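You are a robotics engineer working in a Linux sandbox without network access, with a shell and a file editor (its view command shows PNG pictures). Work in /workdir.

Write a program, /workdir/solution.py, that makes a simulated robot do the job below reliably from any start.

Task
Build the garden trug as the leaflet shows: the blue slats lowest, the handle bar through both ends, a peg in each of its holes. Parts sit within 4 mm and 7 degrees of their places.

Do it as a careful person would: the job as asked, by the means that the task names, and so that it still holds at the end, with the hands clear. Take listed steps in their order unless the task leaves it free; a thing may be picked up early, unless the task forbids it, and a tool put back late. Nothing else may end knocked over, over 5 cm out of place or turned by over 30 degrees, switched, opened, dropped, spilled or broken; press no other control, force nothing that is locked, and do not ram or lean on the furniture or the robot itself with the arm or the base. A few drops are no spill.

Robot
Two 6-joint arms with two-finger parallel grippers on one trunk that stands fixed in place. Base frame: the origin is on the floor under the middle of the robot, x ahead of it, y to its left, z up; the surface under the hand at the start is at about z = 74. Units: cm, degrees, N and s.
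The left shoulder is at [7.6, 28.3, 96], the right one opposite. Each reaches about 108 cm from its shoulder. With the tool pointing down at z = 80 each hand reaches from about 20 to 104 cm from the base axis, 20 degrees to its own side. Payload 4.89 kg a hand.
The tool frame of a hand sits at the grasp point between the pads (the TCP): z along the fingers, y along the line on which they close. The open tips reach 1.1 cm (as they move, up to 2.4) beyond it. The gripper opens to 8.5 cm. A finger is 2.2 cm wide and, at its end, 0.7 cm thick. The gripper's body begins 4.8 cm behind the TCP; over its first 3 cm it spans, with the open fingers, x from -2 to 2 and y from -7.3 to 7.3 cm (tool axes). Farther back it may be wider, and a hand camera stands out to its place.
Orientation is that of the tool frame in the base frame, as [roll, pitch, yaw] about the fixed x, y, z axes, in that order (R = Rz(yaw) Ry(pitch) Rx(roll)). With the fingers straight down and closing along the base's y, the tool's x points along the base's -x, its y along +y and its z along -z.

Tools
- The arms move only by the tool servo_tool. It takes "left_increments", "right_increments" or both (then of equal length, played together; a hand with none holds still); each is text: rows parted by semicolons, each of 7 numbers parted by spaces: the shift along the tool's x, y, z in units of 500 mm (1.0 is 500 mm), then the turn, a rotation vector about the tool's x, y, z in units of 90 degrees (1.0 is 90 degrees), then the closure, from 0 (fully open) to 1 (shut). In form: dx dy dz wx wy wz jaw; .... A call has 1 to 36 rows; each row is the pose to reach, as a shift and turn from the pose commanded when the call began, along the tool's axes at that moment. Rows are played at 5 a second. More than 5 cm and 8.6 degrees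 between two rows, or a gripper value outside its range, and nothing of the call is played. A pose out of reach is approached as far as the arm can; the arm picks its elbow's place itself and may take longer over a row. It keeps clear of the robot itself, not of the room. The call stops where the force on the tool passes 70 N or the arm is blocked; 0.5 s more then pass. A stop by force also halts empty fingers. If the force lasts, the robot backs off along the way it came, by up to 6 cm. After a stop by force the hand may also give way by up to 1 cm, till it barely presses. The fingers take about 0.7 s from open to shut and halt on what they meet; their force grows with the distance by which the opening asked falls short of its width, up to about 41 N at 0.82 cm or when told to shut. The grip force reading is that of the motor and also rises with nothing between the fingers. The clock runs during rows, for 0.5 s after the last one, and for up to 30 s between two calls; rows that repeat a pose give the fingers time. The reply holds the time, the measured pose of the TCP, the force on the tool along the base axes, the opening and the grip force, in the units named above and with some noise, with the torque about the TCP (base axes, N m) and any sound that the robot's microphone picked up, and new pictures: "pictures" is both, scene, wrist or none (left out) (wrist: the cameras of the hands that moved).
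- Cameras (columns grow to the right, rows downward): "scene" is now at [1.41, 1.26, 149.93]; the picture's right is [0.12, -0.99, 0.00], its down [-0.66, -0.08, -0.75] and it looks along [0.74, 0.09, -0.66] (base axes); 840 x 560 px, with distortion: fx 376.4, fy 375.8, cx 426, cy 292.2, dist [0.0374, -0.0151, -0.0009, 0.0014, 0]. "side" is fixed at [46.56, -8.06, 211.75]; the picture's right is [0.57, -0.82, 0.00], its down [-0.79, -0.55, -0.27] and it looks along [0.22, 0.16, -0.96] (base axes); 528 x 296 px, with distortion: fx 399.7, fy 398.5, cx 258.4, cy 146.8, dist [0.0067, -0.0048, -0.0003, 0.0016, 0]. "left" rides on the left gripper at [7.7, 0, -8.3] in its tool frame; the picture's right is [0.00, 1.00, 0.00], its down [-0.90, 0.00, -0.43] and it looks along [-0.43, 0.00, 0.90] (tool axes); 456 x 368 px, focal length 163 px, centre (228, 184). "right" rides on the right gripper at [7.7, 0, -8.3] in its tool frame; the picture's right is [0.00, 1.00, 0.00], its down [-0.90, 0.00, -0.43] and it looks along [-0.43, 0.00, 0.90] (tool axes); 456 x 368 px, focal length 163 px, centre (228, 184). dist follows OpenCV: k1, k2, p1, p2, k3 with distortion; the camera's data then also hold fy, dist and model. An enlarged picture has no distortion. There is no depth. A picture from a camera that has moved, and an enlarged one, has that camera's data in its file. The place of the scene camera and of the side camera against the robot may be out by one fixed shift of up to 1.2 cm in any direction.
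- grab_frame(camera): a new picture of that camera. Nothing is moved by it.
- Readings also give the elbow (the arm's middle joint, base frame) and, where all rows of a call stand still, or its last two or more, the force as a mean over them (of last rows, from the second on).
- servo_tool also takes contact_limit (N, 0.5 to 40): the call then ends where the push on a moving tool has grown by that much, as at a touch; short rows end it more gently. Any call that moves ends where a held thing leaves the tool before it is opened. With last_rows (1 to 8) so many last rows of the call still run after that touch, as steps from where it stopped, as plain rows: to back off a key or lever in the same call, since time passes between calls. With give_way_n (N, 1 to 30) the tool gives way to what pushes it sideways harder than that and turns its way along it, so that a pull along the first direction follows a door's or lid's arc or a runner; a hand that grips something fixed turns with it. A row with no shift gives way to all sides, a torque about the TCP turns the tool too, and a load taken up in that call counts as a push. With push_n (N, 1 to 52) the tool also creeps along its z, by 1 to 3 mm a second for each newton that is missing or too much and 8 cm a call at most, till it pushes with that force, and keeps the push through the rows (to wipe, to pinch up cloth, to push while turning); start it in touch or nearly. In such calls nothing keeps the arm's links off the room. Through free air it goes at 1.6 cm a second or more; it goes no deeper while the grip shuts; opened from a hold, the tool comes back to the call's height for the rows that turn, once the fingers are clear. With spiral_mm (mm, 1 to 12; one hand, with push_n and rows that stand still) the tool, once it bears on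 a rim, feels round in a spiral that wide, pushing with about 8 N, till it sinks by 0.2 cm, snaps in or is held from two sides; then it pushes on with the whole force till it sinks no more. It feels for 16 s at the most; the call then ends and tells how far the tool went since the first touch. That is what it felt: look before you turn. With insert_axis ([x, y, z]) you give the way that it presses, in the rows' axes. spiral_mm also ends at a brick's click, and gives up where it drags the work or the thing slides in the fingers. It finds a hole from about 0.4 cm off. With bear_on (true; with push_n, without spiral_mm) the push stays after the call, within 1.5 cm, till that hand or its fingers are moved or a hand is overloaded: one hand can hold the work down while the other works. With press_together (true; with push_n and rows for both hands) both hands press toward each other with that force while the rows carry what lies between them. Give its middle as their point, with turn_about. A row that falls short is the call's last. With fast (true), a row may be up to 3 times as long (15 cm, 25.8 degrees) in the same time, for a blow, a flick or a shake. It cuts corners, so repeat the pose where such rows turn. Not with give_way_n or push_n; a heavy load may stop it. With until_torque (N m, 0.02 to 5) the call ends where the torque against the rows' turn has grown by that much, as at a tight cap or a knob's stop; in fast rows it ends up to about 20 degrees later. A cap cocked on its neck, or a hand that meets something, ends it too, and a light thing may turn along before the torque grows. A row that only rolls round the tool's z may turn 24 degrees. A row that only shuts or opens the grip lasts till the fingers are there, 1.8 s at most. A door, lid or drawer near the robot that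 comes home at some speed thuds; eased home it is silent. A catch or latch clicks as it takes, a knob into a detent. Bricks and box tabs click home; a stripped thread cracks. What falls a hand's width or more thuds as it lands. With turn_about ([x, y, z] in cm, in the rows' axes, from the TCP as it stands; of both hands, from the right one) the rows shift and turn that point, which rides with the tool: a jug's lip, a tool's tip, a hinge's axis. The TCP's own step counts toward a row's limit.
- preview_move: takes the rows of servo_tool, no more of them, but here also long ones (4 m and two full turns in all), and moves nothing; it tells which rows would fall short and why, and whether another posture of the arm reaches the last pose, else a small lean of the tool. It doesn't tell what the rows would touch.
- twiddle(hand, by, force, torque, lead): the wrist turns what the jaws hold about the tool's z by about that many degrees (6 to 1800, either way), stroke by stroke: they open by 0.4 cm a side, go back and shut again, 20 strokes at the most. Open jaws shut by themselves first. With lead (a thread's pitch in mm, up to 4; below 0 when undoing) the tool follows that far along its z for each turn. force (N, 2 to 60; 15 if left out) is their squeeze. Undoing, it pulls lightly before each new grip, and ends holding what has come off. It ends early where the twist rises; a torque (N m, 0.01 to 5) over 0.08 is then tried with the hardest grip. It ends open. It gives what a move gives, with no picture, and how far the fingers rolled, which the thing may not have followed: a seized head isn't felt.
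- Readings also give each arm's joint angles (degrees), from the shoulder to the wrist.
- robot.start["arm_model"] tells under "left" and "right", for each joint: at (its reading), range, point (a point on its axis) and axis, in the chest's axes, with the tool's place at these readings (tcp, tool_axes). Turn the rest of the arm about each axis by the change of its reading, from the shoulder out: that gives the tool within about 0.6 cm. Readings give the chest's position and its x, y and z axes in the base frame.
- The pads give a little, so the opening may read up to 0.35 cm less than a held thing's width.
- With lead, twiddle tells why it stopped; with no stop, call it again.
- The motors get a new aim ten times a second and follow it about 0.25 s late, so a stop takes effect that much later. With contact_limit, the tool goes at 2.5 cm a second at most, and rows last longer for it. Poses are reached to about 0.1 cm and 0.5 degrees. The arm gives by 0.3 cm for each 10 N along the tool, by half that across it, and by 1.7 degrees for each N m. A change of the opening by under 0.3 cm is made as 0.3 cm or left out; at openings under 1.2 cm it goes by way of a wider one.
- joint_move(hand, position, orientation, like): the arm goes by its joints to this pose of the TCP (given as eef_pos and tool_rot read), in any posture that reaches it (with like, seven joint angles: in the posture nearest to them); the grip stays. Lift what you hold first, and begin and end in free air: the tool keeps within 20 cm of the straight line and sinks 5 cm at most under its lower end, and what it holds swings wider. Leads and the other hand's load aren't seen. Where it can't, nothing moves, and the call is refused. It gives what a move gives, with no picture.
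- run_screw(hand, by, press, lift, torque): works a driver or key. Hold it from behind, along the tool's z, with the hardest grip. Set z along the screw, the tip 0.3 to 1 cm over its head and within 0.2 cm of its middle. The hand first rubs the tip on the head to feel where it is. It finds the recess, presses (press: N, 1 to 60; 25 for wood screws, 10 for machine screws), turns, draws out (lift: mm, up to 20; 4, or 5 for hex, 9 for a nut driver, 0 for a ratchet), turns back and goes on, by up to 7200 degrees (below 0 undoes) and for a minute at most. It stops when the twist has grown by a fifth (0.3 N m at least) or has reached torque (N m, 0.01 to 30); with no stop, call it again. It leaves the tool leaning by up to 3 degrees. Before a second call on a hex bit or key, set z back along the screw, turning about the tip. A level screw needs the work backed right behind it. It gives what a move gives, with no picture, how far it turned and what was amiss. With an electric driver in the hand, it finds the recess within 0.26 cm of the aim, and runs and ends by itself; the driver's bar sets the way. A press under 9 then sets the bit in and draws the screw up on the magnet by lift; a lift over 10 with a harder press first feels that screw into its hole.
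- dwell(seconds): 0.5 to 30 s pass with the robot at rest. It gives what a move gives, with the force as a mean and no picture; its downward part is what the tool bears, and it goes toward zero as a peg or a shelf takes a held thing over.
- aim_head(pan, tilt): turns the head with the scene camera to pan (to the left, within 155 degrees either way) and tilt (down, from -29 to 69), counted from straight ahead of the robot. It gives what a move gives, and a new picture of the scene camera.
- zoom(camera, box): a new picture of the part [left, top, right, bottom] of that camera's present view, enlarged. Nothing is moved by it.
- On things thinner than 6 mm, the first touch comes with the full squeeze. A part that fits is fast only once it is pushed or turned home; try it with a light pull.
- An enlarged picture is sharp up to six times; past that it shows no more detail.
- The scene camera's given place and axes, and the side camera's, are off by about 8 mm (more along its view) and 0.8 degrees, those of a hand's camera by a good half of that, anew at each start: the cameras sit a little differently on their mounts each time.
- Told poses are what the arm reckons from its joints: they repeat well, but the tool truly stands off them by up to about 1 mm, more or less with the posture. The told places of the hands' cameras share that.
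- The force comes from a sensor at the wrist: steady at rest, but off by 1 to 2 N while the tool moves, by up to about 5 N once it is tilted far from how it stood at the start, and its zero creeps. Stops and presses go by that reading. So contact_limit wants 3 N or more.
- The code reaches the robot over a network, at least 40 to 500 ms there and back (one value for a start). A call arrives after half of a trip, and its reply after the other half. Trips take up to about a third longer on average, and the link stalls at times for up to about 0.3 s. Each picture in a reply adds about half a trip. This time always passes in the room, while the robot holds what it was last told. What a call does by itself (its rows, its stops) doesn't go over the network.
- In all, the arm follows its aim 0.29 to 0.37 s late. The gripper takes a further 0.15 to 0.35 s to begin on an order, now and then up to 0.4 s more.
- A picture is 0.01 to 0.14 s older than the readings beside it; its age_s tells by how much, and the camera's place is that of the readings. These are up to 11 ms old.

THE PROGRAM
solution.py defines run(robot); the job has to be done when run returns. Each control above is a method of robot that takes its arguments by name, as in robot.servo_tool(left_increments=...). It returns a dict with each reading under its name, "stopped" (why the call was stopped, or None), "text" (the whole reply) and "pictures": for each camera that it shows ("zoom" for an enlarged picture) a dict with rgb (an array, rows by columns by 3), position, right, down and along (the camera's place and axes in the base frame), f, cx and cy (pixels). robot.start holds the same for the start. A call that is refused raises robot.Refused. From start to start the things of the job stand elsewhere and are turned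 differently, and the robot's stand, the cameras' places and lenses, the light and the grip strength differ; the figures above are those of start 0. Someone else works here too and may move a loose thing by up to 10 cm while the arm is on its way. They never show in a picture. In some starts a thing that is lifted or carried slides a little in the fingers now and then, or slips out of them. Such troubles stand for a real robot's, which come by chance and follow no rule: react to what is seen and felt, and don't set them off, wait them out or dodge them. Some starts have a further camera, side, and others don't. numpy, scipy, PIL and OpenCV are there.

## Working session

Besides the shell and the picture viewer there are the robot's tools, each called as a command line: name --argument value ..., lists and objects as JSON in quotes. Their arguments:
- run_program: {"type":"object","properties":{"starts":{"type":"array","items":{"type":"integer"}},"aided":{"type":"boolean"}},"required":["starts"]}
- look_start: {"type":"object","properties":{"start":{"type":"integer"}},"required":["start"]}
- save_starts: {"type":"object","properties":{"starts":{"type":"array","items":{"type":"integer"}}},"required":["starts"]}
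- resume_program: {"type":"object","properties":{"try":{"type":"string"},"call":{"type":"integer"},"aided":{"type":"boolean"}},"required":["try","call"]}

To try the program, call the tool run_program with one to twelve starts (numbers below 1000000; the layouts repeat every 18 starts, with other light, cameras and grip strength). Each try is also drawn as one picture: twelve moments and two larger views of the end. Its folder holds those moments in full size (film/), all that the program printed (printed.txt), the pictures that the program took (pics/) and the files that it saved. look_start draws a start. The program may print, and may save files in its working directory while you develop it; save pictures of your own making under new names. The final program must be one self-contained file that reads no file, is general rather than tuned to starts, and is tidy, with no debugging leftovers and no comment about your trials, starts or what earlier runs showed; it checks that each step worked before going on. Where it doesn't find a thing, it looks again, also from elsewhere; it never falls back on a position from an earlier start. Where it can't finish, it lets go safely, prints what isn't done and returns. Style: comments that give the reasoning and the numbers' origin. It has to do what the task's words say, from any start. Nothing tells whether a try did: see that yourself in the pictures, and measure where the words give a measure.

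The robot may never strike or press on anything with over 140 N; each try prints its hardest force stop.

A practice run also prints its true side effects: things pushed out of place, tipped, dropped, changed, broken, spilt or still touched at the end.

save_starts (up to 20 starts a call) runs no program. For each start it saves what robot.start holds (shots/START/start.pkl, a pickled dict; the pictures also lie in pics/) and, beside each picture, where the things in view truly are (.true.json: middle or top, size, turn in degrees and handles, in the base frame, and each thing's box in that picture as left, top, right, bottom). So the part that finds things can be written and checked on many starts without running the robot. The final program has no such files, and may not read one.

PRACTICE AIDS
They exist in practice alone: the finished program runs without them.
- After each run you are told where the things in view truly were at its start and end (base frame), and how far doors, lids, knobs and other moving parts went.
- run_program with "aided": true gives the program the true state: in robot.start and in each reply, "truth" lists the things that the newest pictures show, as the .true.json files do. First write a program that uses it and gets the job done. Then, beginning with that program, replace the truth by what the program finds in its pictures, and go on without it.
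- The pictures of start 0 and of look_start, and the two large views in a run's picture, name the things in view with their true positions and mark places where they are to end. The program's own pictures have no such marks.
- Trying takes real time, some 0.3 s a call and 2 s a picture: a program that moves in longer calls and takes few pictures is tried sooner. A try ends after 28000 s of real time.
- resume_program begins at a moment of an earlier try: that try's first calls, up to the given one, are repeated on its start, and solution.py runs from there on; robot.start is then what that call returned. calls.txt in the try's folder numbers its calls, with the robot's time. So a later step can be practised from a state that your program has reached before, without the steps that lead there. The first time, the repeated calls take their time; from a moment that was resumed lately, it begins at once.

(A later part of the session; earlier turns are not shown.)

```bash
cd /workdir; cat src/d_arms.py src/e_room.py
```

```text
# --------------------------------------------------------------------------------------------
# Moving and taking pictures
# --------------------------------------------------------------------------------------------

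class Dropped(Trouble):
    """The fingers have shut on nothing where they held a thing."""

    def __init__(self, arm, thing):
        super().__init__(f"the {thing.name} slipped out of the {arm.name} hand")
        self.arm, self.thing = arm, thing


class Arm:
    """One arm: its latest readings, the pose last commanded (its aim), and the thing in its
    hand (its load) with its pose there (the grip)."""

    def __init__(self, robot, name):
        # At rest the hand hides nothing of the table from the head's camera.
        self.name, self.rest = name, shift(45, 48 if name == "left" else -48, 108) @ DOWN
        self.linkage, self.camera = Linkage(robot.start, name), Camera(name)
        self.jaw, self.load, self.grip, self.width = 0.0, None, None, None
        self.note(robot.start)
        self.aim = self.pose

    def note(self, reply):
        axes = Rotation.from_euler("xyz", reply[self.name + "_tool_rot"], degrees=True)
        self.pose = pose(axes.as_matrix(), reply[self.name + "_eef_pos"])
        self.opening = reply[self.name + "_width"]
        self.force = np.array(reply[self.name + "_wrist_force"])
        if self.load:
            self.load.pose = self.pose @ self.grip

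    def hold(self, thing):
        """Count the thing as held, where it is now believed to be."""
        self.load, self.grip, self.width = thing, rigid(inv(self.pose) @ thing.pose), self.opening

    def stance(self, T):
        return Stance(self.linkage, T, self.opening, self.load, self.grip)

    def bare(self, T=None):
        """The arm without its load, which counts among the things of the room."""
        return Stance(self.linkage, self.pose if T is None else T, self.opening)

    @property
    def pads(self):
        """The middle of the pads' last 2 cm, about which a held part can swing."""
        return self.pose @ shift(z=fingertip(self.opening) - 1)


class Rig:
    """The robot's controls, in poses and views."""

    def __init__(self, robot):
        self.robot = robot
        self.arms = [Arm(robot, name) for name in HANDS]
        self.head, self.head_picture = Camera("scene"), robot.start["pictures"]["scene"]
        self.shots = {}

    def other(self, arm):
        return self.arms[arm is self.arms[0]]

    def note(self, reply):
        self.shots = {}
        for arm in self.arms:
            arm.note(reply)
        return reply

    def play(self, arm, poses, **options):
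        """Send the poses as rows. Returns why the robot stopped, if it did."""
        for first in range(0, len(poses), 36):
            batch = poses[first:first + 36]
            rows = [np.r_[between(arm.aim, T) / (50, 50, 50, 90, 90, 90), arm.jaw] for T in batch]
            text = ";".join(" ".join(f"{value:.7f}" for value in row) for row in rows)
            try:
                reply = self.robot.servo_tool(**{arm.name + "_increments": text}, **options)
            except self.robot.Refused as refusal:
                raise Trouble(f"a move of the {arm.name} arm was refused: {refusal}")
            self.note(reply)
            # The arm takes up its aim in steps of 0.1 cm and 0.5 degrees. If it is farther off
            # than that explains, it was stopped or fell short, and rows count from where it is.
            distance, angle = apart(batch[-1], arm.pose)
            arm.aim = rigid(batch[-1]) if distance < 0.13 and angle < 0.5 else arm.pose
            for each in self.arms:
                if each.load and each.opening < each.width - 0.5:
                    load, each.load = each.load, None
                    raise Dropped(each, load)
            if reply["stopped"]:
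                return reply["stopped"]
        return None

    def move(self, arm, path, pace=3.0, **options):
        """Go through the poses of the path at pace cm a row, easing out of and into each."""
        poses = []
        for A, B in zip([arm.aim, *path], path):
            fine = arm.linkage.glide(A, B, pace / 4, min(8.0, 3 * pace) / 4)
            picks = [k for k in range(1, len(fine) + 1)
                     if k % 4 == 0 or k in (1, len(fine) - 3, len(fine) - 1, len(fine))]
            poses += [fine[k - 1] for k in picks]
        return self.play(arm, poses + poses[-1:], **options)

    def set_opening(self, arm, opening):
        """The opening falls evenly with the closure; 0 gives the hardest grip."""
        arm.jaw = float(np.clip(1 - opening / FULL_OPENING, 0, 1))
        self.play(arm, [arm.aim] * 3)

    def aim_head(self, target):
        x, y, z = target - self.head_picture["position"]
        reply = self.robot.aim_head(pan=float(np.degrees(np.arctan2(y, x))),
                                    tilt=float(np.degrees(np.arctan2(-z, np.hypot(x, y)))))
        self.head_picture = self.note(reply)["pictures"]["scene"]

    def blank(self, arm=None, T=None, stances=None):
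        """The view that a hand's camera (None: the head's) would have, without taking it."""
        stances = stances or [each.bare() for each in self.arms if each is not arm]
        if arm is None:
            return View(Shot(self.head, told_pose(self.head_picture), stances), self.head_picture)
        T = arm.pose if T is None else T
        fingers = Thing("gripper", Gripper.at(arm.opening).shape, T)
        return View(Shot(arm.camera, T @ MOUNT, stances, [fingers]),
                    self.robot.start["pictures"][arm.name])

    def look(self, arm, points, margin=1.5):
        """A picture from a hand's camera (None: the head's), enlarged round the points."""
        whole = self.blank(arm)
        pixels, depth = whole.project(points)
        border = margin * whole.f / np.maximum(depth, 5)[:, None]
        low = np.clip((pixels - border).min(0), 0, whole.size)
        high = np.clip((pixels + border).max(0), 0, whole.size)
        # Keep the picture's proportions; past six times there is no more detail.
        half = whole.size * np.clip(((high - low) / whole.size).max(), 1 / 6, 1) / 2
        middle = np.clip((low + high) / 2, half, whole.size - half)
        corners = [round(float(v)) for v in (*(middle - half), *(middle + half))]
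        picture = self.robot.zoom(camera=whole.shot.camera.name, box=corners)["pictures"]["zoom"]
        if arm not in self.shots:
            # A picture's axes are told more finely than the tool's. A hand camera's place is
            # taken from the TCP, so that what it measures is in the terms that the arm moves in.
            told = told_pose(picture)
            if arm is not None:
                told = pose((told @ inv(MOUNT))[:3, :3], arm.pose[:3, 3]) @ MOUNT
            whole.shot.told = told
            self.shots[arm] = whole.shot
        return View(self.shots[arm], picture)


def told_pose(picture):
    axes = Rotation.from_matrix(np.c_[picture["right"], picture["down"], picture["along"]])
    return pose(axes.as_matrix(), picture["position"])


# --------------------------------------------------------------------------------------------
# Keeping clear
# --------------------------------------------------------------------------------------------

# With less spare reach than this the elbow is so straight that the arm no longer follows well.
LEAST_SPARE = 0.6


class Room:
    """The things on the table, and the poses and ways by which the arms keep clear of them."""

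    def __init__(self, rig):
        self.rig, self.table, self.things = rig, None, []

    @property
    def level(self):
        return self.table.pose[2, 3]

    def gap(self, arm, stance, others, most=2.0, without=None):
        """The least clearance of a stance, up to most. The links' model is rough and they have
        to keep 1 cm more; the other arm, in each of its stances, has to keep 2.5 cm more."""
        solids = stance.hand + stance.load
        corners = np.vstack([solid.corners for solid in solids])
        if self.table:
            # The table's height is known better than any other measure. A wall may stand at
            # its left edge; on the right, the arms stay within 20 cm of their base at y = -42.
            edges = self.table.corners[:, 1]
            reach = np.vstack([stance.balls, np.c_[corners, np.zeros(len(corners))]])
            most = min(most, corners[:, 2].min() - self.level + 0.5,
                       (stance.balls[:, 2] - stance.balls[:, 3]).min(initial=999) - self.level - 1,
                       max(edges.max() - 2, 62) - (reach[:, 1] + reach[:, 3]).max(),
                       (reach[:, 1] - reach[:, 3]).min() - min(edges.min(), -62))
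        for thing in self.things:
            if thing not in (arm.load, without) and most > 0:
                most = stance.links_gap(thing, most + 1) - 1
                for solid in solids:
                    most = solid.gap(thing, most)
        for other in others:
            if most > 0:
                most = stance.gap(other, most + 2.5) - 2.5
        return most

    def strain(self, arm, poses, opening, others=(), without=None):
        """How awkward the poses are for the empty hand: 0 with room all round, inf if barred."""
        spare = min(arm.linkage.spare(T) for T in poses)
        if spare < LEAST_SPARE:
            return np.inf
        gap = 1.0
        for T in poses:
            gap = self.gap(arm, Stance(arm.linkage, T, opening), others, gap, without)
            if gap < 0.15:
                return np.inf
        return 0.5 * max(0.0, 4 - spare) + 5 * (1 - gap) ** 2

    def route(self, arm, goal, margin=1.5):
        """The cheapest clear path to the goal over a net of stops, or None.

        Stops and legs are tested only when the cheapest path so far uses them.
        """
        start, others = arm.aim, [self.rig.other(arm).bare()]
        ends = [(T[:3, 3], self.gap(arm, arm.stance(T), others, margin)) for T in (start, goal)]

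        def clear(T):
            # Near its ends the path may be as tight as they are.
            need = min([margin] + [gap - 0.15 + 0.15 * max(0.0, norm(T[:3, 3] - place) - 4)
                                   for place, gap in ends])
            return (arm.linkage.spare(T) > 0.3
                    and self.gap(arm, arm.stance(T), others, margin) >= need - 1e-6)

        stops = np.array([start, goal, *self.stops(arm, start, goal)])
        costs, passed, places = self.leg_costs(arm, stops), {0, 1}, stops[:, :3, 3]
        for _ in range(500 if ends[1][1] > 0 else 0):
            before = dijkstra(costs, indices=0, return_predecessors=True)[1]
            if before[1] < 0:
                break
            path = [1]
            while path[0]:
                path.insert(0, before[path[0]])
            for item in (*path, *zip(path, path[1:])):
                if item in passed:
                    continue
                leg = isinstance(item, tuple)
                poses = arm.linkage.glide(*stops[list(item)], 1.5, 5) if leg else [stops[item]]
                snag = next((T for T in poses[2::3] + poses[::3] + poses[1::3] if not clear(T)), None)
                if snag is not None:
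                    costs[item if leg else (slice(None), item)] = 0
                    # Other legs that pass there are likely to be barred too: they are tried later.
                    costs[line_distance(snag[:3, 3], places[:, None], places) < 2.5] *= 1.15
                    break
                passed.add(item)
            else:
                return list(stops[path[1:]])
        return None

    def stops(self, arm, start, goal):
        """Poses to pass through: over, between and beside the ends, and nearer to the arm's
        base, because the higher the hand, the shorter its reach."""
        glide = arm.linkage.glide(start, goal, 5, 5)
        halfway, low = glide[len(glide) // 2], min(start[2, 3], goal[2, 3])
        heights = {round(z, 1) for z in (start[2, 3], goal[2, 3], *(low + np.arange(4, 33, 7)))}
        for T, attitudes in ((start, (start, halfway)), (halfway, (start, halfway, goal)),
                             (goal, (halfway, goal))):
            home = unit((arm.linkage.base - T[:3, 3])[:2])
            asides = [back * home for back in (0, 4, 11, 22)]
            if arm.load:
                asides += [(10, 0), (-10, 0), (0, 10), (0, -10)]
            for aside, z, attitude in itertools.product(asides, sorted(heights), attitudes):
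                stop = pose(attitude[:3, :3], (*(T[:2, 3] + aside), z))
                if arm.linkage.spare(stop) > 0.5:
                    yield stop

    def leg_costs(self, arm, stops):
        """What each leg between two stops costs (0: not to be used).

        An empty hand keeps above the frame's height, where nothing that someone moves can get
        in its way. A load is carried low and over the table, so that it has not far to fall,
        and not across the open trug, out of which a small part could not be fetched.
        """
        places = stops[:, :3, 3]
        cosines = (np.einsum("aij,bij->ab", stops[:, :3, :3], stops[:, :3, :3]) - 1) / 2
        lengths = norm(places[:, None] - places) + 6 * np.arccos(np.clip(cosines, -1, 1))
        weights = np.ones_like(lengths)
        if arm.load:
            places = (stops @ arm.grip)[:, :3, 3]
        for share in (0.1, 0.3, 0.5, 0.7, 0.9) if self.table else ():
            points = (places[:, None] * (1 - share) + places * share).reshape(-1, 3)
            height = points[:, 2] - self.level
            if arm.load:
                extra = height / 10 + 8 * (self.table.distance(points - (height + 1.5)[:, None] * UP) > -1)
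                for frame in (thing for thing in self.things if thing.shape is FRAME):
                    extra += 4 * (abs(put(inv(frame.pose), points)[:, :2]) < (11, 6)).all(1)
            else:
                extra = 2.0 * (height < WALL_TOP + 4)
            weights += extra.reshape(lengths.shape) / 5
        return lengths * weights + 5

    def go(self, arm, goal, margin=1.5):
        """Take the hand to the goal; an idle arm that is in the way is sent aside."""
        other = self.rig.other(arm)
        path = self.route(arm, goal, margin)
        if path is None and not other.load and apart(other.pose, other.rest)[0] > 1:
            self.travel(other, self.route(other, other.rest))
            path = self.route(arm, goal, margin)
        self.travel(arm, path or self.route(arm, goal, 0.5))

    def travel(self, arm, path):
        if path is None:
            raise Trouble(f"the {arm.name} arm has no clear way")
        # A loaded hand goes at 11 cm/s, an empty one at 20.
        stopped = self.rig.move(arm, path, pace=2.2 if arm.load else 4.0)
        if stopped or apart(arm.pose, path[-1])[0] > 1:
            raise Trouble(f"the {arm.name} arm did not get through: {stopped}")

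    def park(self):
        """Both hands to the side, where they hide nothing from the head's camera."""
        for arm in self.rig.arms:
            if apart(arm.pose, arm.rest)[0] > 1:
                self.go(arm, arm.rest)

    def outlook(self, arm, points, hiders, merit, others=(), margin=2.0):
        """Take the hand to where its camera sees the points past the hiders, if it can.

        merit(direction, distance, T) rates a line of sight; the share of the points that show
        counts too. others are the stances that the other arm is going to take.
        """
        others = [*others, self.rig.other(arm).bare()]
        target = (points.min(0) + points.max(0)) / 2
        lines = []
        for distance, lean, spin in itertools.product((22, 29, 36, 45), (0, 18, 35, 50),
                                                      range(-150, 151, 30)):
            for azimuth in range(0, 360, 40) if lean else (0,):
                R = turn("z", azimuth) @ turn("y", lean) @ turn("z", spin - azimuth) @ DOWN
                # The fingers fill the lower part of the picture. What lies 6 cm off the tool's
                # axis, on the camera's side, shows above them.
                T = shift(*target) @ R @ shift(-6, 0, -MOUNT[2, 3] - distance)
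                lines.append((merit(R[:3, 2], distance, T) - abs(spin) / 900, T))
        rated = []
        for worth, T in sorted(lines, key=lambda line: -line[0]):
            if len(rated) > 60 or len(rated) > 5 and worth < max(rated, key=lambda r: r[0])[0]:
                break
            if arm.linkage.spare(T) < 2:
                continue
            stance = arm.stance(T)
            if (min(solid.corners[:, 2].min() for solid in stance.hand) > self.level + WALL_TOP + 1
                    and self.gap(arm, stance, others, margin) >= margin - 1e-6):
                shown = self.rig.blank(arm, T, others[:1]).shows(points, hiders)
                rated.append((worth - 3 * (1 - shown.mean()), T))
        for _, T in sorted(rated, key=lambda line: -line[0])[:3]:
            if path := self.route(arm, T, margin):
                self.travel(arm, path)
                return True
        return False
```

```bash
cd /workdir; cat src/f_sight.py
```

```text
# --------------------------------------------------------------------------------------------
# Finding the things
# --------------------------------------------------------------------------------------------

# How far one shot may be off once its camera is calibrated: the arm's own error is up to 1 mm.
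SLACK = (0.04, 0.04, 0.04, 0.06, 0.06, 0.06)
# How far a held part may be off, in the tool's axes: flat pads let it slide and turn only in
# their plane.
HELD = (0.4, 0.04, 0.4, 0.4, 3.0, 0.3)
# How far a part may be off that has been measured from all sides, or has been put in its seat.
STEADY = (0.2, 0.2, 0.2, 1.5, 1.5, 1.5)
SLAT_IN_RACK = RACK_FLOOR + SLAT_HALF[2]
# The table's height as the task gives it; the calibration measures it.
TABLE_LEVEL = 74.0
# A model that lies right finds nine tenths of its edge points in a picture; one that has locked
# on to the wrong edges, a board's thickness off, finds two thirds at best.
GOOD_FIT, FAIR_FIT = 0.85, 0.65


def most_lack(thing):
    """How much of a thing's colour may be missing: a peg's thin shank blurs into its background."""
    return 0.4 if thing.shape is PEG else 0.15


class Part(Thing):
    """A part of the trug. In the frame it keeps its seat, a pose against the frame. While it is
    lost it has no pose; its clue is then the last one that it had."""

    def __init__(self, name, shape):
        super().__init__(name, shape, None)
        self.seat, self.clue, self.doubt = None, None, RESTING


class Sight:
    """Keeps the room's things where the cameras show them to be."""

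    def __init__(self, rig, room):
        self.rig, self.room = rig, room
        self.frame = Thing("frame", FRAME, None)
        self.leaflet = Thing("leaflet", LEAFLET, None)
        self.block = Thing("block", BLOCK, None)
        self.parts = [Part(name, shape) for name, shape in (
            ("blue slat", BLUE_SLAT), ("blue slat", BLUE_SLAT), ("bar", BAR),
            ("plain slat", PLAIN_SLAT), ("plain slat", PLAIN_SLAT), ("peg", PEG), ("peg", PEG))]

    def besides(self, *things):
        return [thing for thing in self.room.things if thing not in things]

    def search(self, thing, views, above=-10.0):
        return Search(thing.shape, views, self.besides(thing), self.room.table, above)

    def enter(self, thing, T):
        thing.pose = T
        self.room.things = self.besides(thing) + [thing]

    def forget(self, *things):
        self.room.things = self.besides(*things)
        for thing in things:
            thing.pose = None

    def lose(self, part):
        part.clue, part.seat = part.pose, None
        self.forget(part)

    def follow_frame(self):
        for part in self.parts:
            if part.seat is not None:
                part.pose = self.frame.pose @ part.seat

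    def best_fit(self, thing, starts, views, doubt, handle=None, enough=GOOD_FIT,
                 reaches=(0.5, 0.4, 0.3, 0.18, 0.1)):
        """Fit the thing from one start after another, till one fits well enough; keep the best."""
        best = (-1.0, None)
        for start in starts:
            thing.pose = start
            share = fit(views, [thing], [loose(thing, doubt, handle)], self.room.things, reaches)[thing]
            best = max(best, (share, thing.pose), key=lambda entry: entry[0])
            if share > enough:
                break
        thing.pose = best[1]
        return best[0]

    @staticmethod
    def slack(views):
        return [Unknown(shot, "error", SLACK, expected=np.eye(4))
                for shot in dict.fromkeys(view.shot for view in views)]

    # ---- the first look round

    def first_look(self):
        """Find everything that the head's camera shows, and calibrate the cameras on the way."""
        self.forget(self.frame, self.block, *self.parts)
        found = self.search(self.frame, [self.scan()]).sweep(0, range(0, 180, 5))
        if not found or found[0][0] < 0.35:
            raise Trouble("the frame is not to be seen")
        self.enter(self.frame, found[0][1])
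        self.calibrate()
        self.scan()
        self.enter(self.frame, self.frame.pose)
        self.take_stock()

    def scan(self):
        """Start afresh with the table and the leaflet. Returns the view that shows them."""
        rig, room = self.rig, self.room
        level = room.level if room.table else TABLE_LEVEL
        rig.aim_head(np.array([80.0, 10.0, level + 4]))
        view = rig.look(None, box((50, 110), AREA[2:], (level, level + 26)), 0)
        view.learn_tint(level)
        room.table, room.things = view.table_top(level), []
        sheet = Thing("sheet", SHEET, None)
        found = self.search(sheet, [view]).sweep(0, range(-140, -39, 5))
        if found and found[0][0] > 0.5:
            sheet.pose = found[0][1]
            fit([view], [sheet], [loose(sheet)], [], (1.0, 0.6, 0.3))
            self.enter(self.leaflet, sheet.pose)
        return view

    def calibrate(self):
        """Learn how the three cameras sit, with the frame as the gauge.

        A wrong mount makes the frame seem to move as the hand turns, so each hand looks from
        four attitudes that differ as much as its reach allows.
        """
        rig, room, frame = self.rig, self.room, self.frame
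        sightings = []
        for arm in rig.arms:
            attitudes = []

            def novelty(direction, distance, T):
                spread = min((2 * np.sqrt(max(0.0, 3 - np.sum(T[:3, :3] * A))) for A in attitudes),
                             default=-direction[2])
                slant = norm(direction[:2]) if attitudes else 0.0
                return min(spread, 2.2) + slant / 2 - abs(distance - 29) / 15

            for _ in range(4):
                if not room.outlook(arm, frame.corners, self.besides(frame), novelty, margin=3.0):
                    break
                attitudes.append(arm.pose[:3, :3])
                if arm.camera.tint is None:
                    rig.look(arm, frame.corners, 99).learn_tint(room.level)
                sightings.append(self.sight_frame(rig.look(arm, frame.corners, 3.0)))
            room.park()
        sightings.append(self.sight_frame(rig.look(None, frame.corners, 4.0)))
        views, first = [view for view, _ in sightings], sightings[0][1]
        frame.pose = shift(*first[:2, 3], room.level) @ turn("z", heading(first))
        for view, seen in sightings:
            view.shot.error = inv(view.shot.pose) @ frame.pose @ inv(seen) @ view.shot.pose
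        cameras = dict.fromkeys(view.shot.camera for view in views)
        unknowns = [loose(frame, (3, 3, 0.4, 0.05, 0.05, 5)),
                    *(Unknown(camera, "error", (1, 1, 1, 0.8, 0.8, 0.8), expected=np.eye(4))
                      for camera in cameras), *self.slack(views)]
        share = fit(views, [frame], unknowns, room.things, (0.18, 0.18, 0.18, 0.1))[frame]
        # If the frame was moved meanwhile, no mounts can bring the shots into agreement.
        if share < FAIR_FIT or max(norm(view.shot.error[:3, 3]) for view in views) > 0.3:
            for camera in cameras:
                camera.error = np.eye(4)
            raise Trouble("the cameras do not agree on where the frame stands")
        rig.shots = {}
        room.table.pose = shift(z=frame.pose[2, 3])

    def sight_frame(self, view):
        """The view, and where the frame seems to be in it."""
        frame, believed = self.frame, self.frame.pose
        rough = self.search(frame, [view]).climb(believed, (2, 2, 0.5, 0, 0, 3), rounds=8)[1]
        # A wall's two faces are easily mixed up, so further starts lie that far round the first.
        jolts = [np.zeros(6), *np.random.default_rng(0).normal(size=(30, 6)) * (1, 1, 1, 0, 0, 2)]
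        doubt = (1, 1, 1, 0.7, 0.7, 3)
        self.best_fit(frame, (rough @ twist(jolt) for jolt in jolts), [view], doubt,
                      reaches=(1.0, 0.7, 0.5, 0.3, 0.3, 0.18))
        # So wide a search may end on shadows or on things nearby; a narrow one does not.
        rough = shift(*frame.middle) @ turn("z", heading(frame.pose)) @ shift(*-FRAME.middle)
        share = self.best_fit(frame, (rough @ twist(0.3 * jolt) for jolt in jolts), [view], doubt,
                              enough=0.93, reaches=(0.3, 0.3, 0.18, 0.18))
        seen, frame.pose = frame.pose, believed
        if share < FAIR_FIT:
            raise Trouble("the frame is not where it was")
        return view, seen

    def overview(self):
        """Three enlarged views of the head's camera that cover the work area."""
        level, (x, y) = self.room.level, self.frame.pose[:2, 3]
        return [self.rig.look(None, box((x - 28, x + 20), (y + a, y + b), (level, level + 10)), 0)
                for a, b in ((-55, -8), (-24, 24), (8, 55))]

    def take_stock(self):
        """Find the things as they are laid out: slats in racks, the rest square on the table."""
        views = self.overview()
        self.check_frame(views)
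        # The height of a thing's origin, and the step in which headings are tried.
        layouts = {PEG: (PEG_HALF, 180), BAR: (BAR_SIDE, 3), BLOCK: (0, 10)}
        for thing in (*self.parts, self.block):
            racked = thing.shape not in layouts
            height, step = (SLAT_IN_RACK, 4) if racked else layouts[thing.shape]
            search = self.search(thing, views, RACK_TOP + 0.2 if racked else -10.0)
            rack = Thing("rack", RACK, None)
            for score, T in search.sweep(height, range(0, 180, step)):
                if score < (0.3 if thing.shape is PEG else 0.55):
                    break
                self.enter(thing, T)
                if racked:
                    self.enter(rack, raised(T, -SLAT_IN_RACK))
                # A racked slat shows so few edges that it fits well even a thickness off.
                starts = (T @ turn("z", yaw) @ shift(y=aside) for yaw in (0, -2.5, 2.5)
                          for aside in (0, -0.45, 0.45, -0.9, 0.9))
                if self.best_fit(thing, starts, views, RESTING, enough=0.96) > FAIR_FIT:
                    rack.pose = raised(thing.pose, -SLAT_IN_RACK)
                    break
                self.forget(thing, rack)

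    # ---- keeping track

    def confirm(self, thing, views, doubt=RESTING):
        """Refine the pose of a thing at rest. False if it is not there, None if it is hidden."""
        believed, others = thing.pose, self.besides(thing)
        probes = put(believed, thing.shape.probes)
        if max(view.shows(probes, others).mean() for view in views) < 0.3:
            return None
        share = fit(views, [thing], [loose(thing, doubt), *self.slack(views)], others)[thing]
        # A long part that was moved along itself still has most of its edges in place, but
        # one end of the model then sticks out.
        if share > FAIR_FIT and self.search(thing, views).lack(thing.pose) < most_lack(thing):
            return True
        thing.pose = believed
        return False

    def find_in_hand(self, arm, views):
        """Find a held part, which may have slid down or swung between the pads."""
        part, pads, believed = arm.load, arm.pads, arm.load.pose

        def starts():
            yield believed
            search = self.search(part, views)
            for angle in (3, 15):
                yield search.climb(raised(believed, -0.5), (0.4, 0, 0.8, 0, angle, 0), pads, 7, 400)[1]
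            for drop, angle in itertools.product((0.6, 1.2, 1.8, 0), (0, -4, 4)):
                yield raised(pads @ turn("y", angle) @ inv(pads) @ believed, -drop)

        if self.best_fit(part, starts(), views, HELD, pads) < 0.5:
            part.pose = believed
            raise Trouble(f"the {part.name} does not show in the hand")
        arm.hold(part)

    def check_frame(self, views):
        """Make sure of the frame. If it has been moved, find it again, with the parts in it."""
        frame, believed = self.frame, self.frame.pose
        if self.confirm(frame, views) is False:
            inside = [part for part in self.parts if part.seat is not None]
            whole = Shape(FRAME.pieces + [put(part.seat, piece) for part in inside
                                          for piece in part.shape.pieces], "parts", grain=1.2)
            (x, y), yaw, views = believed[:2, 3], round(heading(believed)), self.overview()
            search = Search(whole, views, self.besides(frame, *inside), self.room.table)
            for _, frame.pose in search.sweep(0, range(yaw - 40, yaw + 41, 5),
                                              (x - 16, x + 16, y - 16, y + 16)):
                self.follow_frame()
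                if fit(views, [frame], [loose(frame)], self.room.things)[frame] > FAIR_FIT:
                    break
            else:
                frame.pose = believed
                self.follow_frame()
                raise Trouble("the frame is not to be seen")
        self.follow_frame()
        return differ(FRAME, frame.pose, believed) < 1.0

    def review(self):
        """With the arms parked, check the frame and the parts that still lie about."""
        views = self.overview()
        self.check_frame(views)
        for part in self.parts:
            if part.pose is not None and part.seat is None and self.confirm(part, views) is False:
                self.lose(part)

    # ---- looking for what is lost

    def survey(self, spot):
        """Views of a spot from the head and from two places of each hand, all far apart."""
        rig, room = self.rig, self.room
        near, wide = (box((-half, half), (-half, half), (0, 3)) + (*spot[:2], room.level)
                      for half in (8, 18))
        views = [rig.look(None, wide)]
        gazes = [unit(near.mean(0) - views[0].shot.pose[:3, 3])]

        def novelty(direction, distance, T):
            return 2 * min(norm(direction - gaze) for gaze in gazes) - abs(distance - 29) / 20

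        for arm in rig.arms:
            for _ in range(2):
                if room.outlook(arm, near, room.things, novelty, margin=3.0):
                    views.append(rig.look(arm, wide))
                    gazes.append(arm.pose[:3, 2])
            room.park()
        return views

    def recognise(self, part, views, spot, hints):
        """Look in the views for a part in any attitude, round the spot and at the hinted poses."""
        search, best = self.search(part, views), (0.0, None)
        starts = [(T, STEADY) for T in hints]
        for cloud in search.clouds(spot):
            starts += [(T, FREE) for score, T in search.poses_in(cloud)[:4] if score > 0]
        for start, doubt in starts:
            share = self.best_fit(part, [start], views, doubt, reaches=(0.7, 0.5, 0.3, 0.3, 0.18, 0.1))
            # A part rests on something, and does not pass through anything.
            gap = min(part.gap(thing, 1.0) for thing in (self.room.table, *self.room.things))
            if gap > -0.5 and share > (FAIR_FIT if gap < 0.3 else GOOD_FIT):
                lack = search.lack(part.pose)
                merit = share - lack + search.scores(part.pose[None])[0] / 2 + 0.1 * (doubt is STEADY)
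                if lack < most_lack(part) and merit > best[0]:
                    best = (merit, part.pose)
        part.pose = None
        if best[1] is not None:
            self.enter(part, best[1])
            part.doubt = STEADY

    def hunt(self, part, hints=()):
        """Look for a lost part with all cameras: first where it was last, then behind the
        frame, which hides much from the head, then all over the table."""
        x, y = self.frame.pose[:2, 3]
        spots = [(x + a, y + b) for a, b in ((9, 0), (5, -28), (5, 28), (-16, -14), (-16, 18))]
        if part.clue is not None:
            spots, hints = [part.clue[:2, 3], *spots], [part.clue, *hints]
        for spot in spots:
            self.recognise(part, self.survey(spot), spot, hints)
            if part.pose is not None:
                break
        part.clue = None
```

```bash
cd /workdir; cat src/c_vision.py
```

```text
# --------------------------------------------------------------------------------------------
# Seeing
# --------------------------------------------------------------------------------------------

# The stretch of table that the arms can work on: x from, x to, y from, y to.
AREA = (42.0, 125.0, -50.0, 72.0)
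# How far a pose may be off, as shifts and turns: for a thing that stands square on the table,
# and for one that may lie any way.
RESTING = (2.0, 2.0, 0.04, 0.05, 0.05, 10.0)
FREE = (1.0, 1.0, 1.0, 10.0, 10.0, 10.0)


class Camera:
    """What is learnt about a camera: how it sits on its mount, and how it renders the table."""

    def __init__(self, name):
        self.name, self.error, self.tint = name, np.eye(4), None


class Shot:
    """A camera at one place, with the parts of the robot that may stand in its way."""

    def __init__(self, camera, told, stances, own=()):
        self.camera, self.told = camera, told
        self.solids = [*own, *(solid for stance in stances for solid in stance.hand)]
        # The caps of the joints stand out of the links' model by up to 1.5 cm.
        self.links = [(a, b, radius + 1.5) for stance in stances for a, b, radius in stance.links]
        self.error = np.eye(4)

    @property
    def pose(self):
        return self.told @ self.camera.error @ self.error

    def hides(self, points, things=()):
        eye, hidden = self.pose[:3, 3], np.zeros(len(points), bool)
        for thing in (*self.solids, *things):
            hidden |= thing.hides(points, eye)
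        for a, b, radius in self.links:
            beads = np.linspace(a, b, int(norm(b - a) / 3) + 2)
            hidden |= line_distance(beads[:, None], points, eye).min(0) < radius
        return hidden


class View:
    """One picture, free of distortion."""

    def __init__(self, shot, picture):
        self.shot, self.picture = shot, picture
        # The told centre counts from a pixel's corner, array indices from its middle.
        self.f, self.centre = picture["f"], np.array([picture["cx"], picture["cy"]]) - 0.5
        self.size = np.array(picture["rgb"].shape[1::-1])
        self.masks = None

    def rgb(self):
        return self.picture["rgb"].astype(np.float32)

    def project(self, points):
        local = put(inv(self.shot.pose), points)
        depth = local[..., 2]
        return self.centre + self.f * local[..., :2] / np.maximum(depth, 0.5)[..., None], depth

    def contains(self, pixels, depth, border=5):
        return (depth > 2) & ((pixels > border) & (pixels < self.size - 1 - border)).all(-1)

    def shows(self, points, things=()):
        return self.contains(*self.project(points)) & ~self.shot.hides(points, things)

    def on_plane(self, pixels, height):
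        """Where the rays through the pixels meet a level plane (nan if they do not)."""
        T = self.shot.pose
        rays = np.c_[(pixels - self.centre) / self.f, np.ones(len(pixels))] @ T[:3, :3].T
        return T[:3, 3] + rays * ((height - T[2, 3]) / np.where(rays[:, 2] < -0.05, rays[:, 2],
                                                                np.nan))[:, None]

    def chroma(self):
        """Log ratios of red and of blue to green, which shading leaves alone, and the green."""
        red, green, blue = np.moveaxis(cv2.GaussianBlur(self.rgb, (0, 0), 0.8) + 3, 2, 0)
        return np.log(red / green), np.log(blue / green), green

    def learn_tint(self, table):
        """Take the commonest colour of the work area as the table's."""
        pixels = np.mgrid[0:self.size[0]:4, 0:self.size[1]:4].reshape(2, -1).T
        points = self.on_plane(pixels, table)
        keep = in_area(points, 10)
        pixels = pixels[keep][~self.shot.hides(points[keep])]
        values = np.stack(self.chroma(), -1)[pixels[:, 1], pixels[:, 0]]
        # The green paint is less red than anything else that covers much of the picture.
        values = values[(values[:, 0] < np.percentile(values[:, 0], 65)) & (values[:, 2] > 40)]
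        tint = np.median(values, axis=0)
        for _ in range(3):
            tint = np.median(values[norm(values[:, :2] - tint[:2]) < 0.1], axis=0)
        self.shot.camera.tint = tint

    def mask(self, colour):
        """Which pixels have that colour. Colours count from the table's: that takes out the
        camera's cast. The limits lie midway between the clusters that the materials form."""
        if self.masks is None:
            red, blue, light = self.chroma()
            tint = self.shot.camera.tint
            red, blue = red - tint[0], blue - tint[1]
            table = np.hypot(red, blue) < 0.07
            light = light / (np.median(light[table]) if table.mean() > 0.1 else tint[2])
            masks = {"table": table & (light > 0.4), "red": red >= 0.6,
                     "wood": (red > 0.14) & (red < 0.6) & (red - blue > 0.12) & (light > 0.2),
                     "blue": (blue - red > 0.16) & (blue > 0.13) & (light > 0.25),
                     "white": (abs(red - blue) < 0.13) & (red + blue > 0.13) & (light > 1.05)}
            masks["parts"] = masks["wood"] | masks["blue"] | masks["red"]
            self.masks = {name: m.astype(np.float32) for name, m in masks.items()}
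            # The leaflet's drawings and whatever stands before it leave gaps in its white.
            for patch in cv2.findContours(masks["white"].astype(np.uint8), cv2.RETR_EXTERNAL,
                                          cv2.CHAIN_APPROX_SIMPLE)[0]:
                cv2.fillConvexPoly(self.masks["white"], cv2.convexHull(patch), 1.0)
        return self.masks[colour]

    def table_top(self, height):
        """The table as a slab: the hull of the largest patch of its colour."""
        paint = cv2.morphologyEx(self.mask("table"), cv2.MORPH_OPEN, np.ones((3, 3)))
        paint = cv2.morphologyEx(paint, cv2.MORPH_CLOSE, np.ones((7, 7))).astype(np.uint8)
        patch = max(cv2.findContours(paint, cv2.RETR_EXTERNAL, cv2.CHAIN_APPROX_SIMPLE)[0],
                    key=cv2.contourArea)
        corners = self.on_plane(cv2.approxPolyDP(cv2.convexHull(patch), 4, True)[:, 0], height)
        corners[:, 2] = 0
        return Thing("table", Shape([np.vstack([corners, corners - 3 * UP])], step=10),
                     shift(z=height))

    def cover(self, things, robot=False):
        """Which pixels the things, and if asked the robot, take up."""
        image = np.zeros(self.size[::-1], np.uint8)
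        blobs = [put(thing.pose, piece) for thing in (*things, *(self.shot.solids if robot else ()))
                 for piece in thing.shape.pieces]
        ball = unit(box((-1, 0, 1), (-1, 0, 1), (-1, 0, 1)))
        for a, b, radius in self.shot.links if robot else ():
            beads = np.linspace(a, b, 5)
            blobs += [np.vstack([p + radius * ball, q + radius * ball])
                      for p, q in zip(beads, beads[1:])]
        for blob in blobs:
            depth = self.project(blob)[1] - 1
            if (ahead := depth > 0).any():
                # What reaches behind the camera is cut off 1 cm before it.
                share = (depth[ahead, None] / (depth[ahead, None] - depth[~ahead]))[..., None]
                cuts = blob[ahead, None] * (1 - share) + blob[~ahead] * share
                pixels = self.project(np.vstack([blob[ahead], *cuts]))[0]
                cv2.fillConvexPoly(image, cv2.convexHull(pixels.astype(np.int32)), 1)
        return cv2.dilate(image, np.ones((3, 3))) > 0

    def evidence(self, colour, known, table):
        """1 where the colour shows unexplained, -1 where it does not, and 0 where that tells
        nothing: something known may be in the way, or wall and floor are the background."""
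        # The leaflet stands behind everything else.
        image = np.where(self.cover([t for t in known if t.shape is not LEAFLET]), 0.0, -1.0)
        same = self.cover([thing for thing in known if colour in (thing.shape.colour, "parts")])
        image[(self.mask(colour) > 0) & ~same] = 1.0
        image[self.cover((), robot=True) & ((image < 0) | (colour == "blue"))] = 0.0
        if colour != "white":
            image[(image > 0) & ~self.cover([table])] = 0.0
        return soft(image)

    def read(self, image, points):
        """The values of a softened image at the points; 0 outside the picture."""
        pixels = np.clip(self.project(points)[0] + 1.5, 0, self.size + 1).astype(int)
        return image[pixels[..., 1], pixels[..., 0]]


def soft(image):
    """The image blurred by a pixel, within a border of zeros."""
    return np.pad(cv2.GaussianBlur(image.astype(np.float32), (0, 0), 1.0), 1)


def in_area(points, margin=0.0):
    return ((points[..., 0] > AREA[0] + margin) & (points[..., 0] < AREA[1] - margin)
            & (points[..., 1] > AREA[2] + margin) & (points[..., 1] < AREA[3] - margin))


class Search:
    """Finds a shape by its colour: inside its outline the colour shows, just outside it not."""

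    def __init__(self, shape, views, known, table, above=-10.0):
        self.shape, self.views, self.known, self.table = shape, views, known, table
        self.evidence = [view.evidence(shape.colour, known, table) for view in views]
        # What is less than `above` over the table is left out: a rack may hide it.
        self.lowest = table.pose[2, 3] + above

    def scores(self, poses):
        """From -1 to 1 for each of the poses, which have to be near one another."""
        total, weight = np.zeros(len(poses)), 1e-9
        centre = poses[len(poses) // 2]
        for view, evidence in zip(self.views, self.evidence):
            *flanks, weights = self.shape.flanks(put(inv(centre), view.shot.pose[:3, 3]))
            weights = weights * (put(centre, flanks[0])[:, 2] > self.lowest)
            if not weights.any():
                continue
            weights /= weights.sum()
            inner, outer = (view.read(evidence, flank @ poses[:, :3, :3].swapaxes(1, 2)
                                      + poses[:, None, :3, 3]) for flank in flanks)
            total += np.minimum(inner, (inner - outer) / 2) @ weights
            weight += max(view.contains(*view.project(put(centre, flanks[0]))) @ weights, 0.25)
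        return total / weight

    def lack(self, T):
        """The share of the shape's outline at which nothing hides it, and yet what lies behind it
        shows: the table, or a known thing of another colour."""
        missing, shown, whole = 0.0, 0.0, 1e-9
        for view in self.views:
            inner, _, weights = self.shape.flanks(put(inv(T), view.shot.pose[:3, 3]))
            behind = np.where(view.cover(self.known), np.maximum(view.mask("table"), view.mask("parts")),
                              view.mask("table"))
            whole += weights.sum()
            weights = weights * view.shows(put(T, inner), self.known)
            missing += weights @ (view.read(soft(behind > view.mask(self.shape.colour)),
                                            put(T, inner)) > 0.7)
            shown += weights.sum()
        return missing / max(shown, whole / 10)

    def clouds(self, spot, half=24.0, pitch=0.4):
        """The clouds of points round the spot that could belong to the shape, the largest
        first: its colour shows there from at least two places, and is missing from hardly any."""
        grid = np.mgrid[-half:half:pitch, -half:half:pitch, pitch / 2:WALL_TOP + 4:pitch]
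        points = grid.reshape(3, -1).T + (*spot[:2], self.table.pose[2, 3])
        votes = np.zeros(len(points))
        for view, evidence in zip(self.views, self.evidence):
            seen = view.read(evidence, points)
            votes += (seen > 0.3) - 3.0 * (seen < -0.3)
        solid = votes >= 2
        for thing in self.known:
            # The leaflet's drawings have the colours of the parts.
            solid[solid] = thing.distance(points[solid]) > (1.0 if thing.shape is LEAFLET else 0)
        labels = label(solid.reshape(grid.shape[1:]), np.ones((3, 3, 3)))[0].ravel()
        sizes = np.bincount(labels[solid], votes[solid], 1)
        return [points[labels == k] for k in np.argsort(-sizes)[:3] if sizes[k] > 30]

    def poses_in(self, cloud):
        """(score, pose) for the shape laid along a cloud of points, the best first."""
        middle = cloud.mean(0)
        axis = np.linalg.eigh(np.cov(cloud.T))[1][:, 2]
        if self.shape is PEG:
            level = [(np.cos(angle), np.sin(angle), 0) for angle in np.arange(8) * np.pi / 4]
            starts = [shift(*middle) @ swing(UP, np.array(head)) @ shift(z=-0.8)
                      for head in (axis, -axis, UP, (1e-3, 0, -1), *level)]
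            spread = (0.4, 0.4, 0.5, 12, 12, 0)
        else:
            # If a stretch of it is hidden, either end of the cloud may be an end of the part.
            low, high = np.percentile((cloud - middle) @ axis, (1, 99))
            slides = {round(low + self.shape.half[0]), round(high - self.shape.half[0])}
            along = shift(*middle) @ spanned(axis, np.cross(UP, axis) + 1e-6)
            starts = [along @ shift(slide) @ turn("x", roll)
                      for slide in slides for roll in range(0, 180, 30)]
            spread = (1.2, 0.5, 0.5, 10, 3, 3)
        return sorted((self.climb(start, spread, start) for start in starts),
                      key=lambda entry: -entry[0])

    def climb(self, start, spread, handle=None, rounds=6, count=160):
        """The best (score, pose) near start, by shrinking clouds of trials. The spread counts
        about the handle: if none is given, about the shape's middle along the base axes."""
        if handle is None:
            handle = shift(*put(start, self.shape.middle))
        random, spread = np.random.default_rng(0), np.array(spread, float)

        def poses(sixes):
            moves = np.tile(np.eye(4), (len(sixes), 1, 1))
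            moves[:, :3, :3] = Rotation.from_rotvec(sixes[:, 3:], degrees=True).as_matrix()
            moves[:, :3, 3] = sixes[:, :3]
            return handle @ moves @ inv(handle) @ start

        best = np.zeros(6)
        for _ in range(rounds):
            trials = best + random.normal(size=(count, 6)) * spread
            trials[count // 2] = best
            elite = trials[np.argsort(-self.scores(poses(trials)))[:max(6, count // 40)]]
            options = np.array([elite.mean(0), elite[0]])
            best = options[np.argmax(self.scores(poses(options)) + (0.02, 0))]
            spread = 0.35 * spread + 0.55 * elite.std(0)
        return self.scores(poses(best[None]))[0], poses(best[None])[0]

    def sweep(self, height, headings, area=AREA, keep=4):
        """The best few (score, pose) for the shape upright, with its origin at that height over
        the table, anywhere in the area."""
        pitch = self.shape.grain
        grid = np.mgrid[area[0]:area[1]:pitch, area[2]:area[3]:pitch].reshape(2, -1).T
        grid = np.c_[grid, np.zeros(len(grid))]
        grid = grid[self.table.distance(grid + self.table.middle * UP) < -1]
        # The middle of the shape's first piece has to show its colour somewhere.
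        rest, key = raised(self.table.pose, height), self.shape.pieces[0].mean(0)
        key[2] = max(key[2], self.lowest + 0.8 - rest[2, 3])
        grid[:, 2] = put(rest, key)[2]
        seen = np.array([view.read(evidence, grid)
                         for view, evidence in zip(self.views, self.evidence)])
        seeds = grid[(seen.max(0) > 0.3) & (seen.mean(0) > -0.2)]
        for leaflet in (thing for thing in self.known if thing.shape is LEAFLET):
            seeds = seeds[~leaflet.hides(seeds, self.views[0].shot.pose[:3, 3])]
        cells, found = np.floor(seeds[:, 0] / 25) * 100 + np.floor(seeds[:, 1] / 20), []
        for cell, yaw in itertools.product(np.unique(cells), headings):
            turned = turn("z", yaw) @ rest
            poses = np.tile(turned, (np.sum(cells == cell), 1, 1))
            poses[:, :2, 3] += (seeds[cells == cell] - put(turned, key))[:, :2]
            scores = self.scores(poses)
            found.append((scores.max(), poses[scores.argmax()]))
        found.sort(key=lambda entry: -entry[0])
        picks = []
        for _, T in found:
            if len(picks) < keep and all(differ(self.shape, T, P) > 3 * pitch for P in picks):
                picks.append(T)
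        turning = np.degrees(0.6 * pitch / self.shape.radius)
        climbed = [self.climb(T, (pitch, pitch, 0, 0, 0, turning), None, 4, 80) for T in picks]
        return sorted(climbed, key=lambda entry: -entry[0])


def nearest_twin(shape, T, target):
    """Of the poses that look the same as T, the one that is turned least from the target."""
    if shape is PEG:
        across = put(inv(T), T[:3, 3] + target[:3, 0])
        return T @ turn("z", np.degrees(np.arctan2(across[1], across[0])))
    return max((T @ twin for twin in shape.turns), key=lambda P: np.sum(P[:3, :3] * target[:3, :3]))


def differ(shape, A, B):
    """How far any corner of the shape lies apart between two poses."""
    return norm(put(nearest_twin(shape, A, B), shape.corners) - put(B, shape.corners)).max()


def find_edges(view, thing, others, reach):
    """Look across each visible edge of the thing, within reach (cm), for a step in colour.

    Returns how many edge points show and, for those with a step: the point in the thing's
    frame, the step's pixel, the edge's normal in the picture and the scatter to expect.
    """
    shape, eye = thing.shape, put(inv(thing.pose), view.shot.pose[:3, 3])
    # Inner edges lie close together and look alike: they are only of use in the fine stages.
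    index = shape.edges_seen(eye, inner=reach < 0.25)
    outward = shape.face_a[index] + shape.face_b[index]
    shown = view.shows(put(thing.pose, shape.points[index] + 0.03 * outward), others)
    index, outward = index[shown], outward[shown]
    points = shape.points[index]
    pixels, depth = view.project(put(thing.pose, points))
    along = view.project(put(thing.pose, points + 0.01 * shape.along[index]))[0] - pixels
    # An edge seen end on has no direction in the picture.
    keep = norm(along) > 0.003 * view.f / depth
    index, outward, points, pixels, depth, along = (
        a[keep] for a in (index, outward, points, pixels, depth, unit(along)))
    if len(index) < 3:
        return 0, None
    normal = np.c_[-along[:, 1], along[:, 0]]
    pointing = dot(view.project(put(thing.pose, points + 0.01 * outward))[0] - pixels, normal)
    normal[pointing < 0] *= -1
    scale = view.f / depth
    radius = np.clip(reach * scale, 1.6, 40)[:, None]
    offsets = np.arange(-2 * int(radius.max()) - 8, 2 * int(radius.max()) + 9) / 2

    def profile(image, sideways=0):
        spots = (pixels + sideways * along)[:, None] + normal[:, None] * offsets[:, None]
        return cv2.remap(image, spots.astype(np.float32), None, cv2.INTER_LINEAR,
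                         borderMode=cv2.BORDER_REPLICATE)

    colours = np.mean([profile(view.rgb, sideways) for sideways in (-2, -1, 0, 1, 2)], axis=0)
    slope = 2 * norm(gaussian_filter1d(colours, 1.6, axis=1, order=1))
    peak = (slope >= np.roll(slope, 1, 1)) & (slope > np.roll(slope, -1, 1)) & (slope > 4)
    # On an outline, favour the step at which the thing's own colour ends.
    own = profile(view.mask(shape.colour))
    ending = np.roll(own, 4, 1) - np.roll(own, -4, 1)
    sight = eye - points
    outline = dot(sight, shape.face_a[index]) * dot(sight, shape.face_b[index]) < 0
    merit = (np.sqrt(slope) * peak * (abs(offsets) <= radius) * np.exp(-(offsets / radius) ** 2)
             * np.where(outline[:, None], 2.5 ** ending, 1))
    rows = np.flatnonzero(merit.max(1) > 0)
    best = merit.argmax(1)[rows]
    a, b, c = (slope[rows, best + k] for k in (-1, 0, 1))
    found = offsets[best] + 0.25 * (a - c) / np.minimum(a - 2 * b + c, -1e-6)
    # Half a pixel of noise, and 0.25 mm by which the sawn edges stray from the model.
    return len(index), (points[rows], pixels[rows] + normal[rows] * found[:, None], normal[rows],
                        np.hypot(0.5, 0.025 * scale[rows]))


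class Unknown:
    """A pose that a fit may change: an attribute of its owner, with a doubt about each of its
    six freedoms. These are taken about the handle, a frame that rides with the pose."""

    def __init__(self, owner, attribute, doubt, handle=None, expected=None):
        self.owner, self.attribute, self.doubt = owner, attribute, np.array(doubt, float)
        self.handle = np.eye(4) if handle is None else inv(self.value) @ handle
        self.expected = (self.value if expected is None else expected) @ self.handle

    @property
    def value(self):
        return getattr(self.owner, self.attribute)

    def offset(self):
        return between(self.expected, self.value @ self.handle)

    def change(self, six):
        moved = self.value @ self.handle @ twist(six) @ inv(self.handle)
        setattr(self.owner, self.attribute, rigid(moved))


def loose(thing, doubt=RESTING, handle=None):
    """The thing's pose as an unknown; without a handle, about its middle along the base axes."""
    return Unknown(thing, "pose", doubt, shift(*thing.middle) if handle is None else handle)


def fit(views, things, unknowns, others, reaches=(0.5, 0.3, 0.18, 0.1)):
    """Change the unknowns (poses of things, errors of cameras and shots) until the things'
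    edges lie on those in the views: robust Gauss-Newton steps, with a shrinking search.

    Returns for each thing the share of its visible edge points that found their edge.
    """
    slots = {id(u.owner): (u, slice(6 * k, 6 * k + 6)) for k, u in enumerate(unknowns)}
    prior = np.concatenate([u.doubt for u in unknowns]) ** -2
    for reach in reaches:
        shown, matches = {thing: 0 for thing in things}, []
        for view, thing in itertools.product(views, things):
            rest = [other for other in dict.fromkeys((*things, *others)) if other is not thing]
            count, match = find_edges(view, thing, rest, reach)
            shown[thing] += count
            if match:
                matches.append((view, thing, *match))
        for _ in range(3):
            curvature = np.diag(prior)
            gradient = prior * np.concatenate([u.offset() for u in unknowns])
            hits = {thing: 0 for thing in things}
            for view, thing, points, pixels, normal, scatter in matches:
                world, T = put(thing.pose, points), view.shot.pose
                seen, depth = view.project(world)
                error = dot(seen - pixels, normal) / scatter
                hits[thing] += np.sum(abs(error) < 2)
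                # How the error grows as a point moves, in base axes.
                pull = (np.c_[view.f * normal, -dot(seen - view.centre, normal)] @ T[:3, :3].T
                        / (depth * scatter)[:, None])
                jacobian = np.zeros((len(error), len(prior)))
                for owner, frame, sign in ((thing, thing.pose, 1), (view.shot, T, -1),
                                           (view.shot.camera, T @ inv(view.shot.error), -1)):
                    if id(owner) in slots:
                        unknown, slot = slots[id(owner)]
                        H = frame @ unknown.handle
                        local = pull @ H[:3, :3]
                        jacobian[:, slot] = sign * np.c_[
                            local, np.radians(np.cross(put(inv(H), world), local))]
                # Neighbours on an edge err together: about six count as one measurement.
                weight = 1 / (1 + (error / max(1.0, 10 * reach)) ** 2) / 6
                curvature += jacobian.T @ (jacobian * weight[:, None])
                gradient += jacobian.T @ (weight * error)
            step = -np.linalg.solve(curvature, gradient)
            for unknown, slot in slots.values():
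                unknown.change(step[slot])
    return {thing: hits[thing] / max(shown[thing], 10) for thing in things}
```

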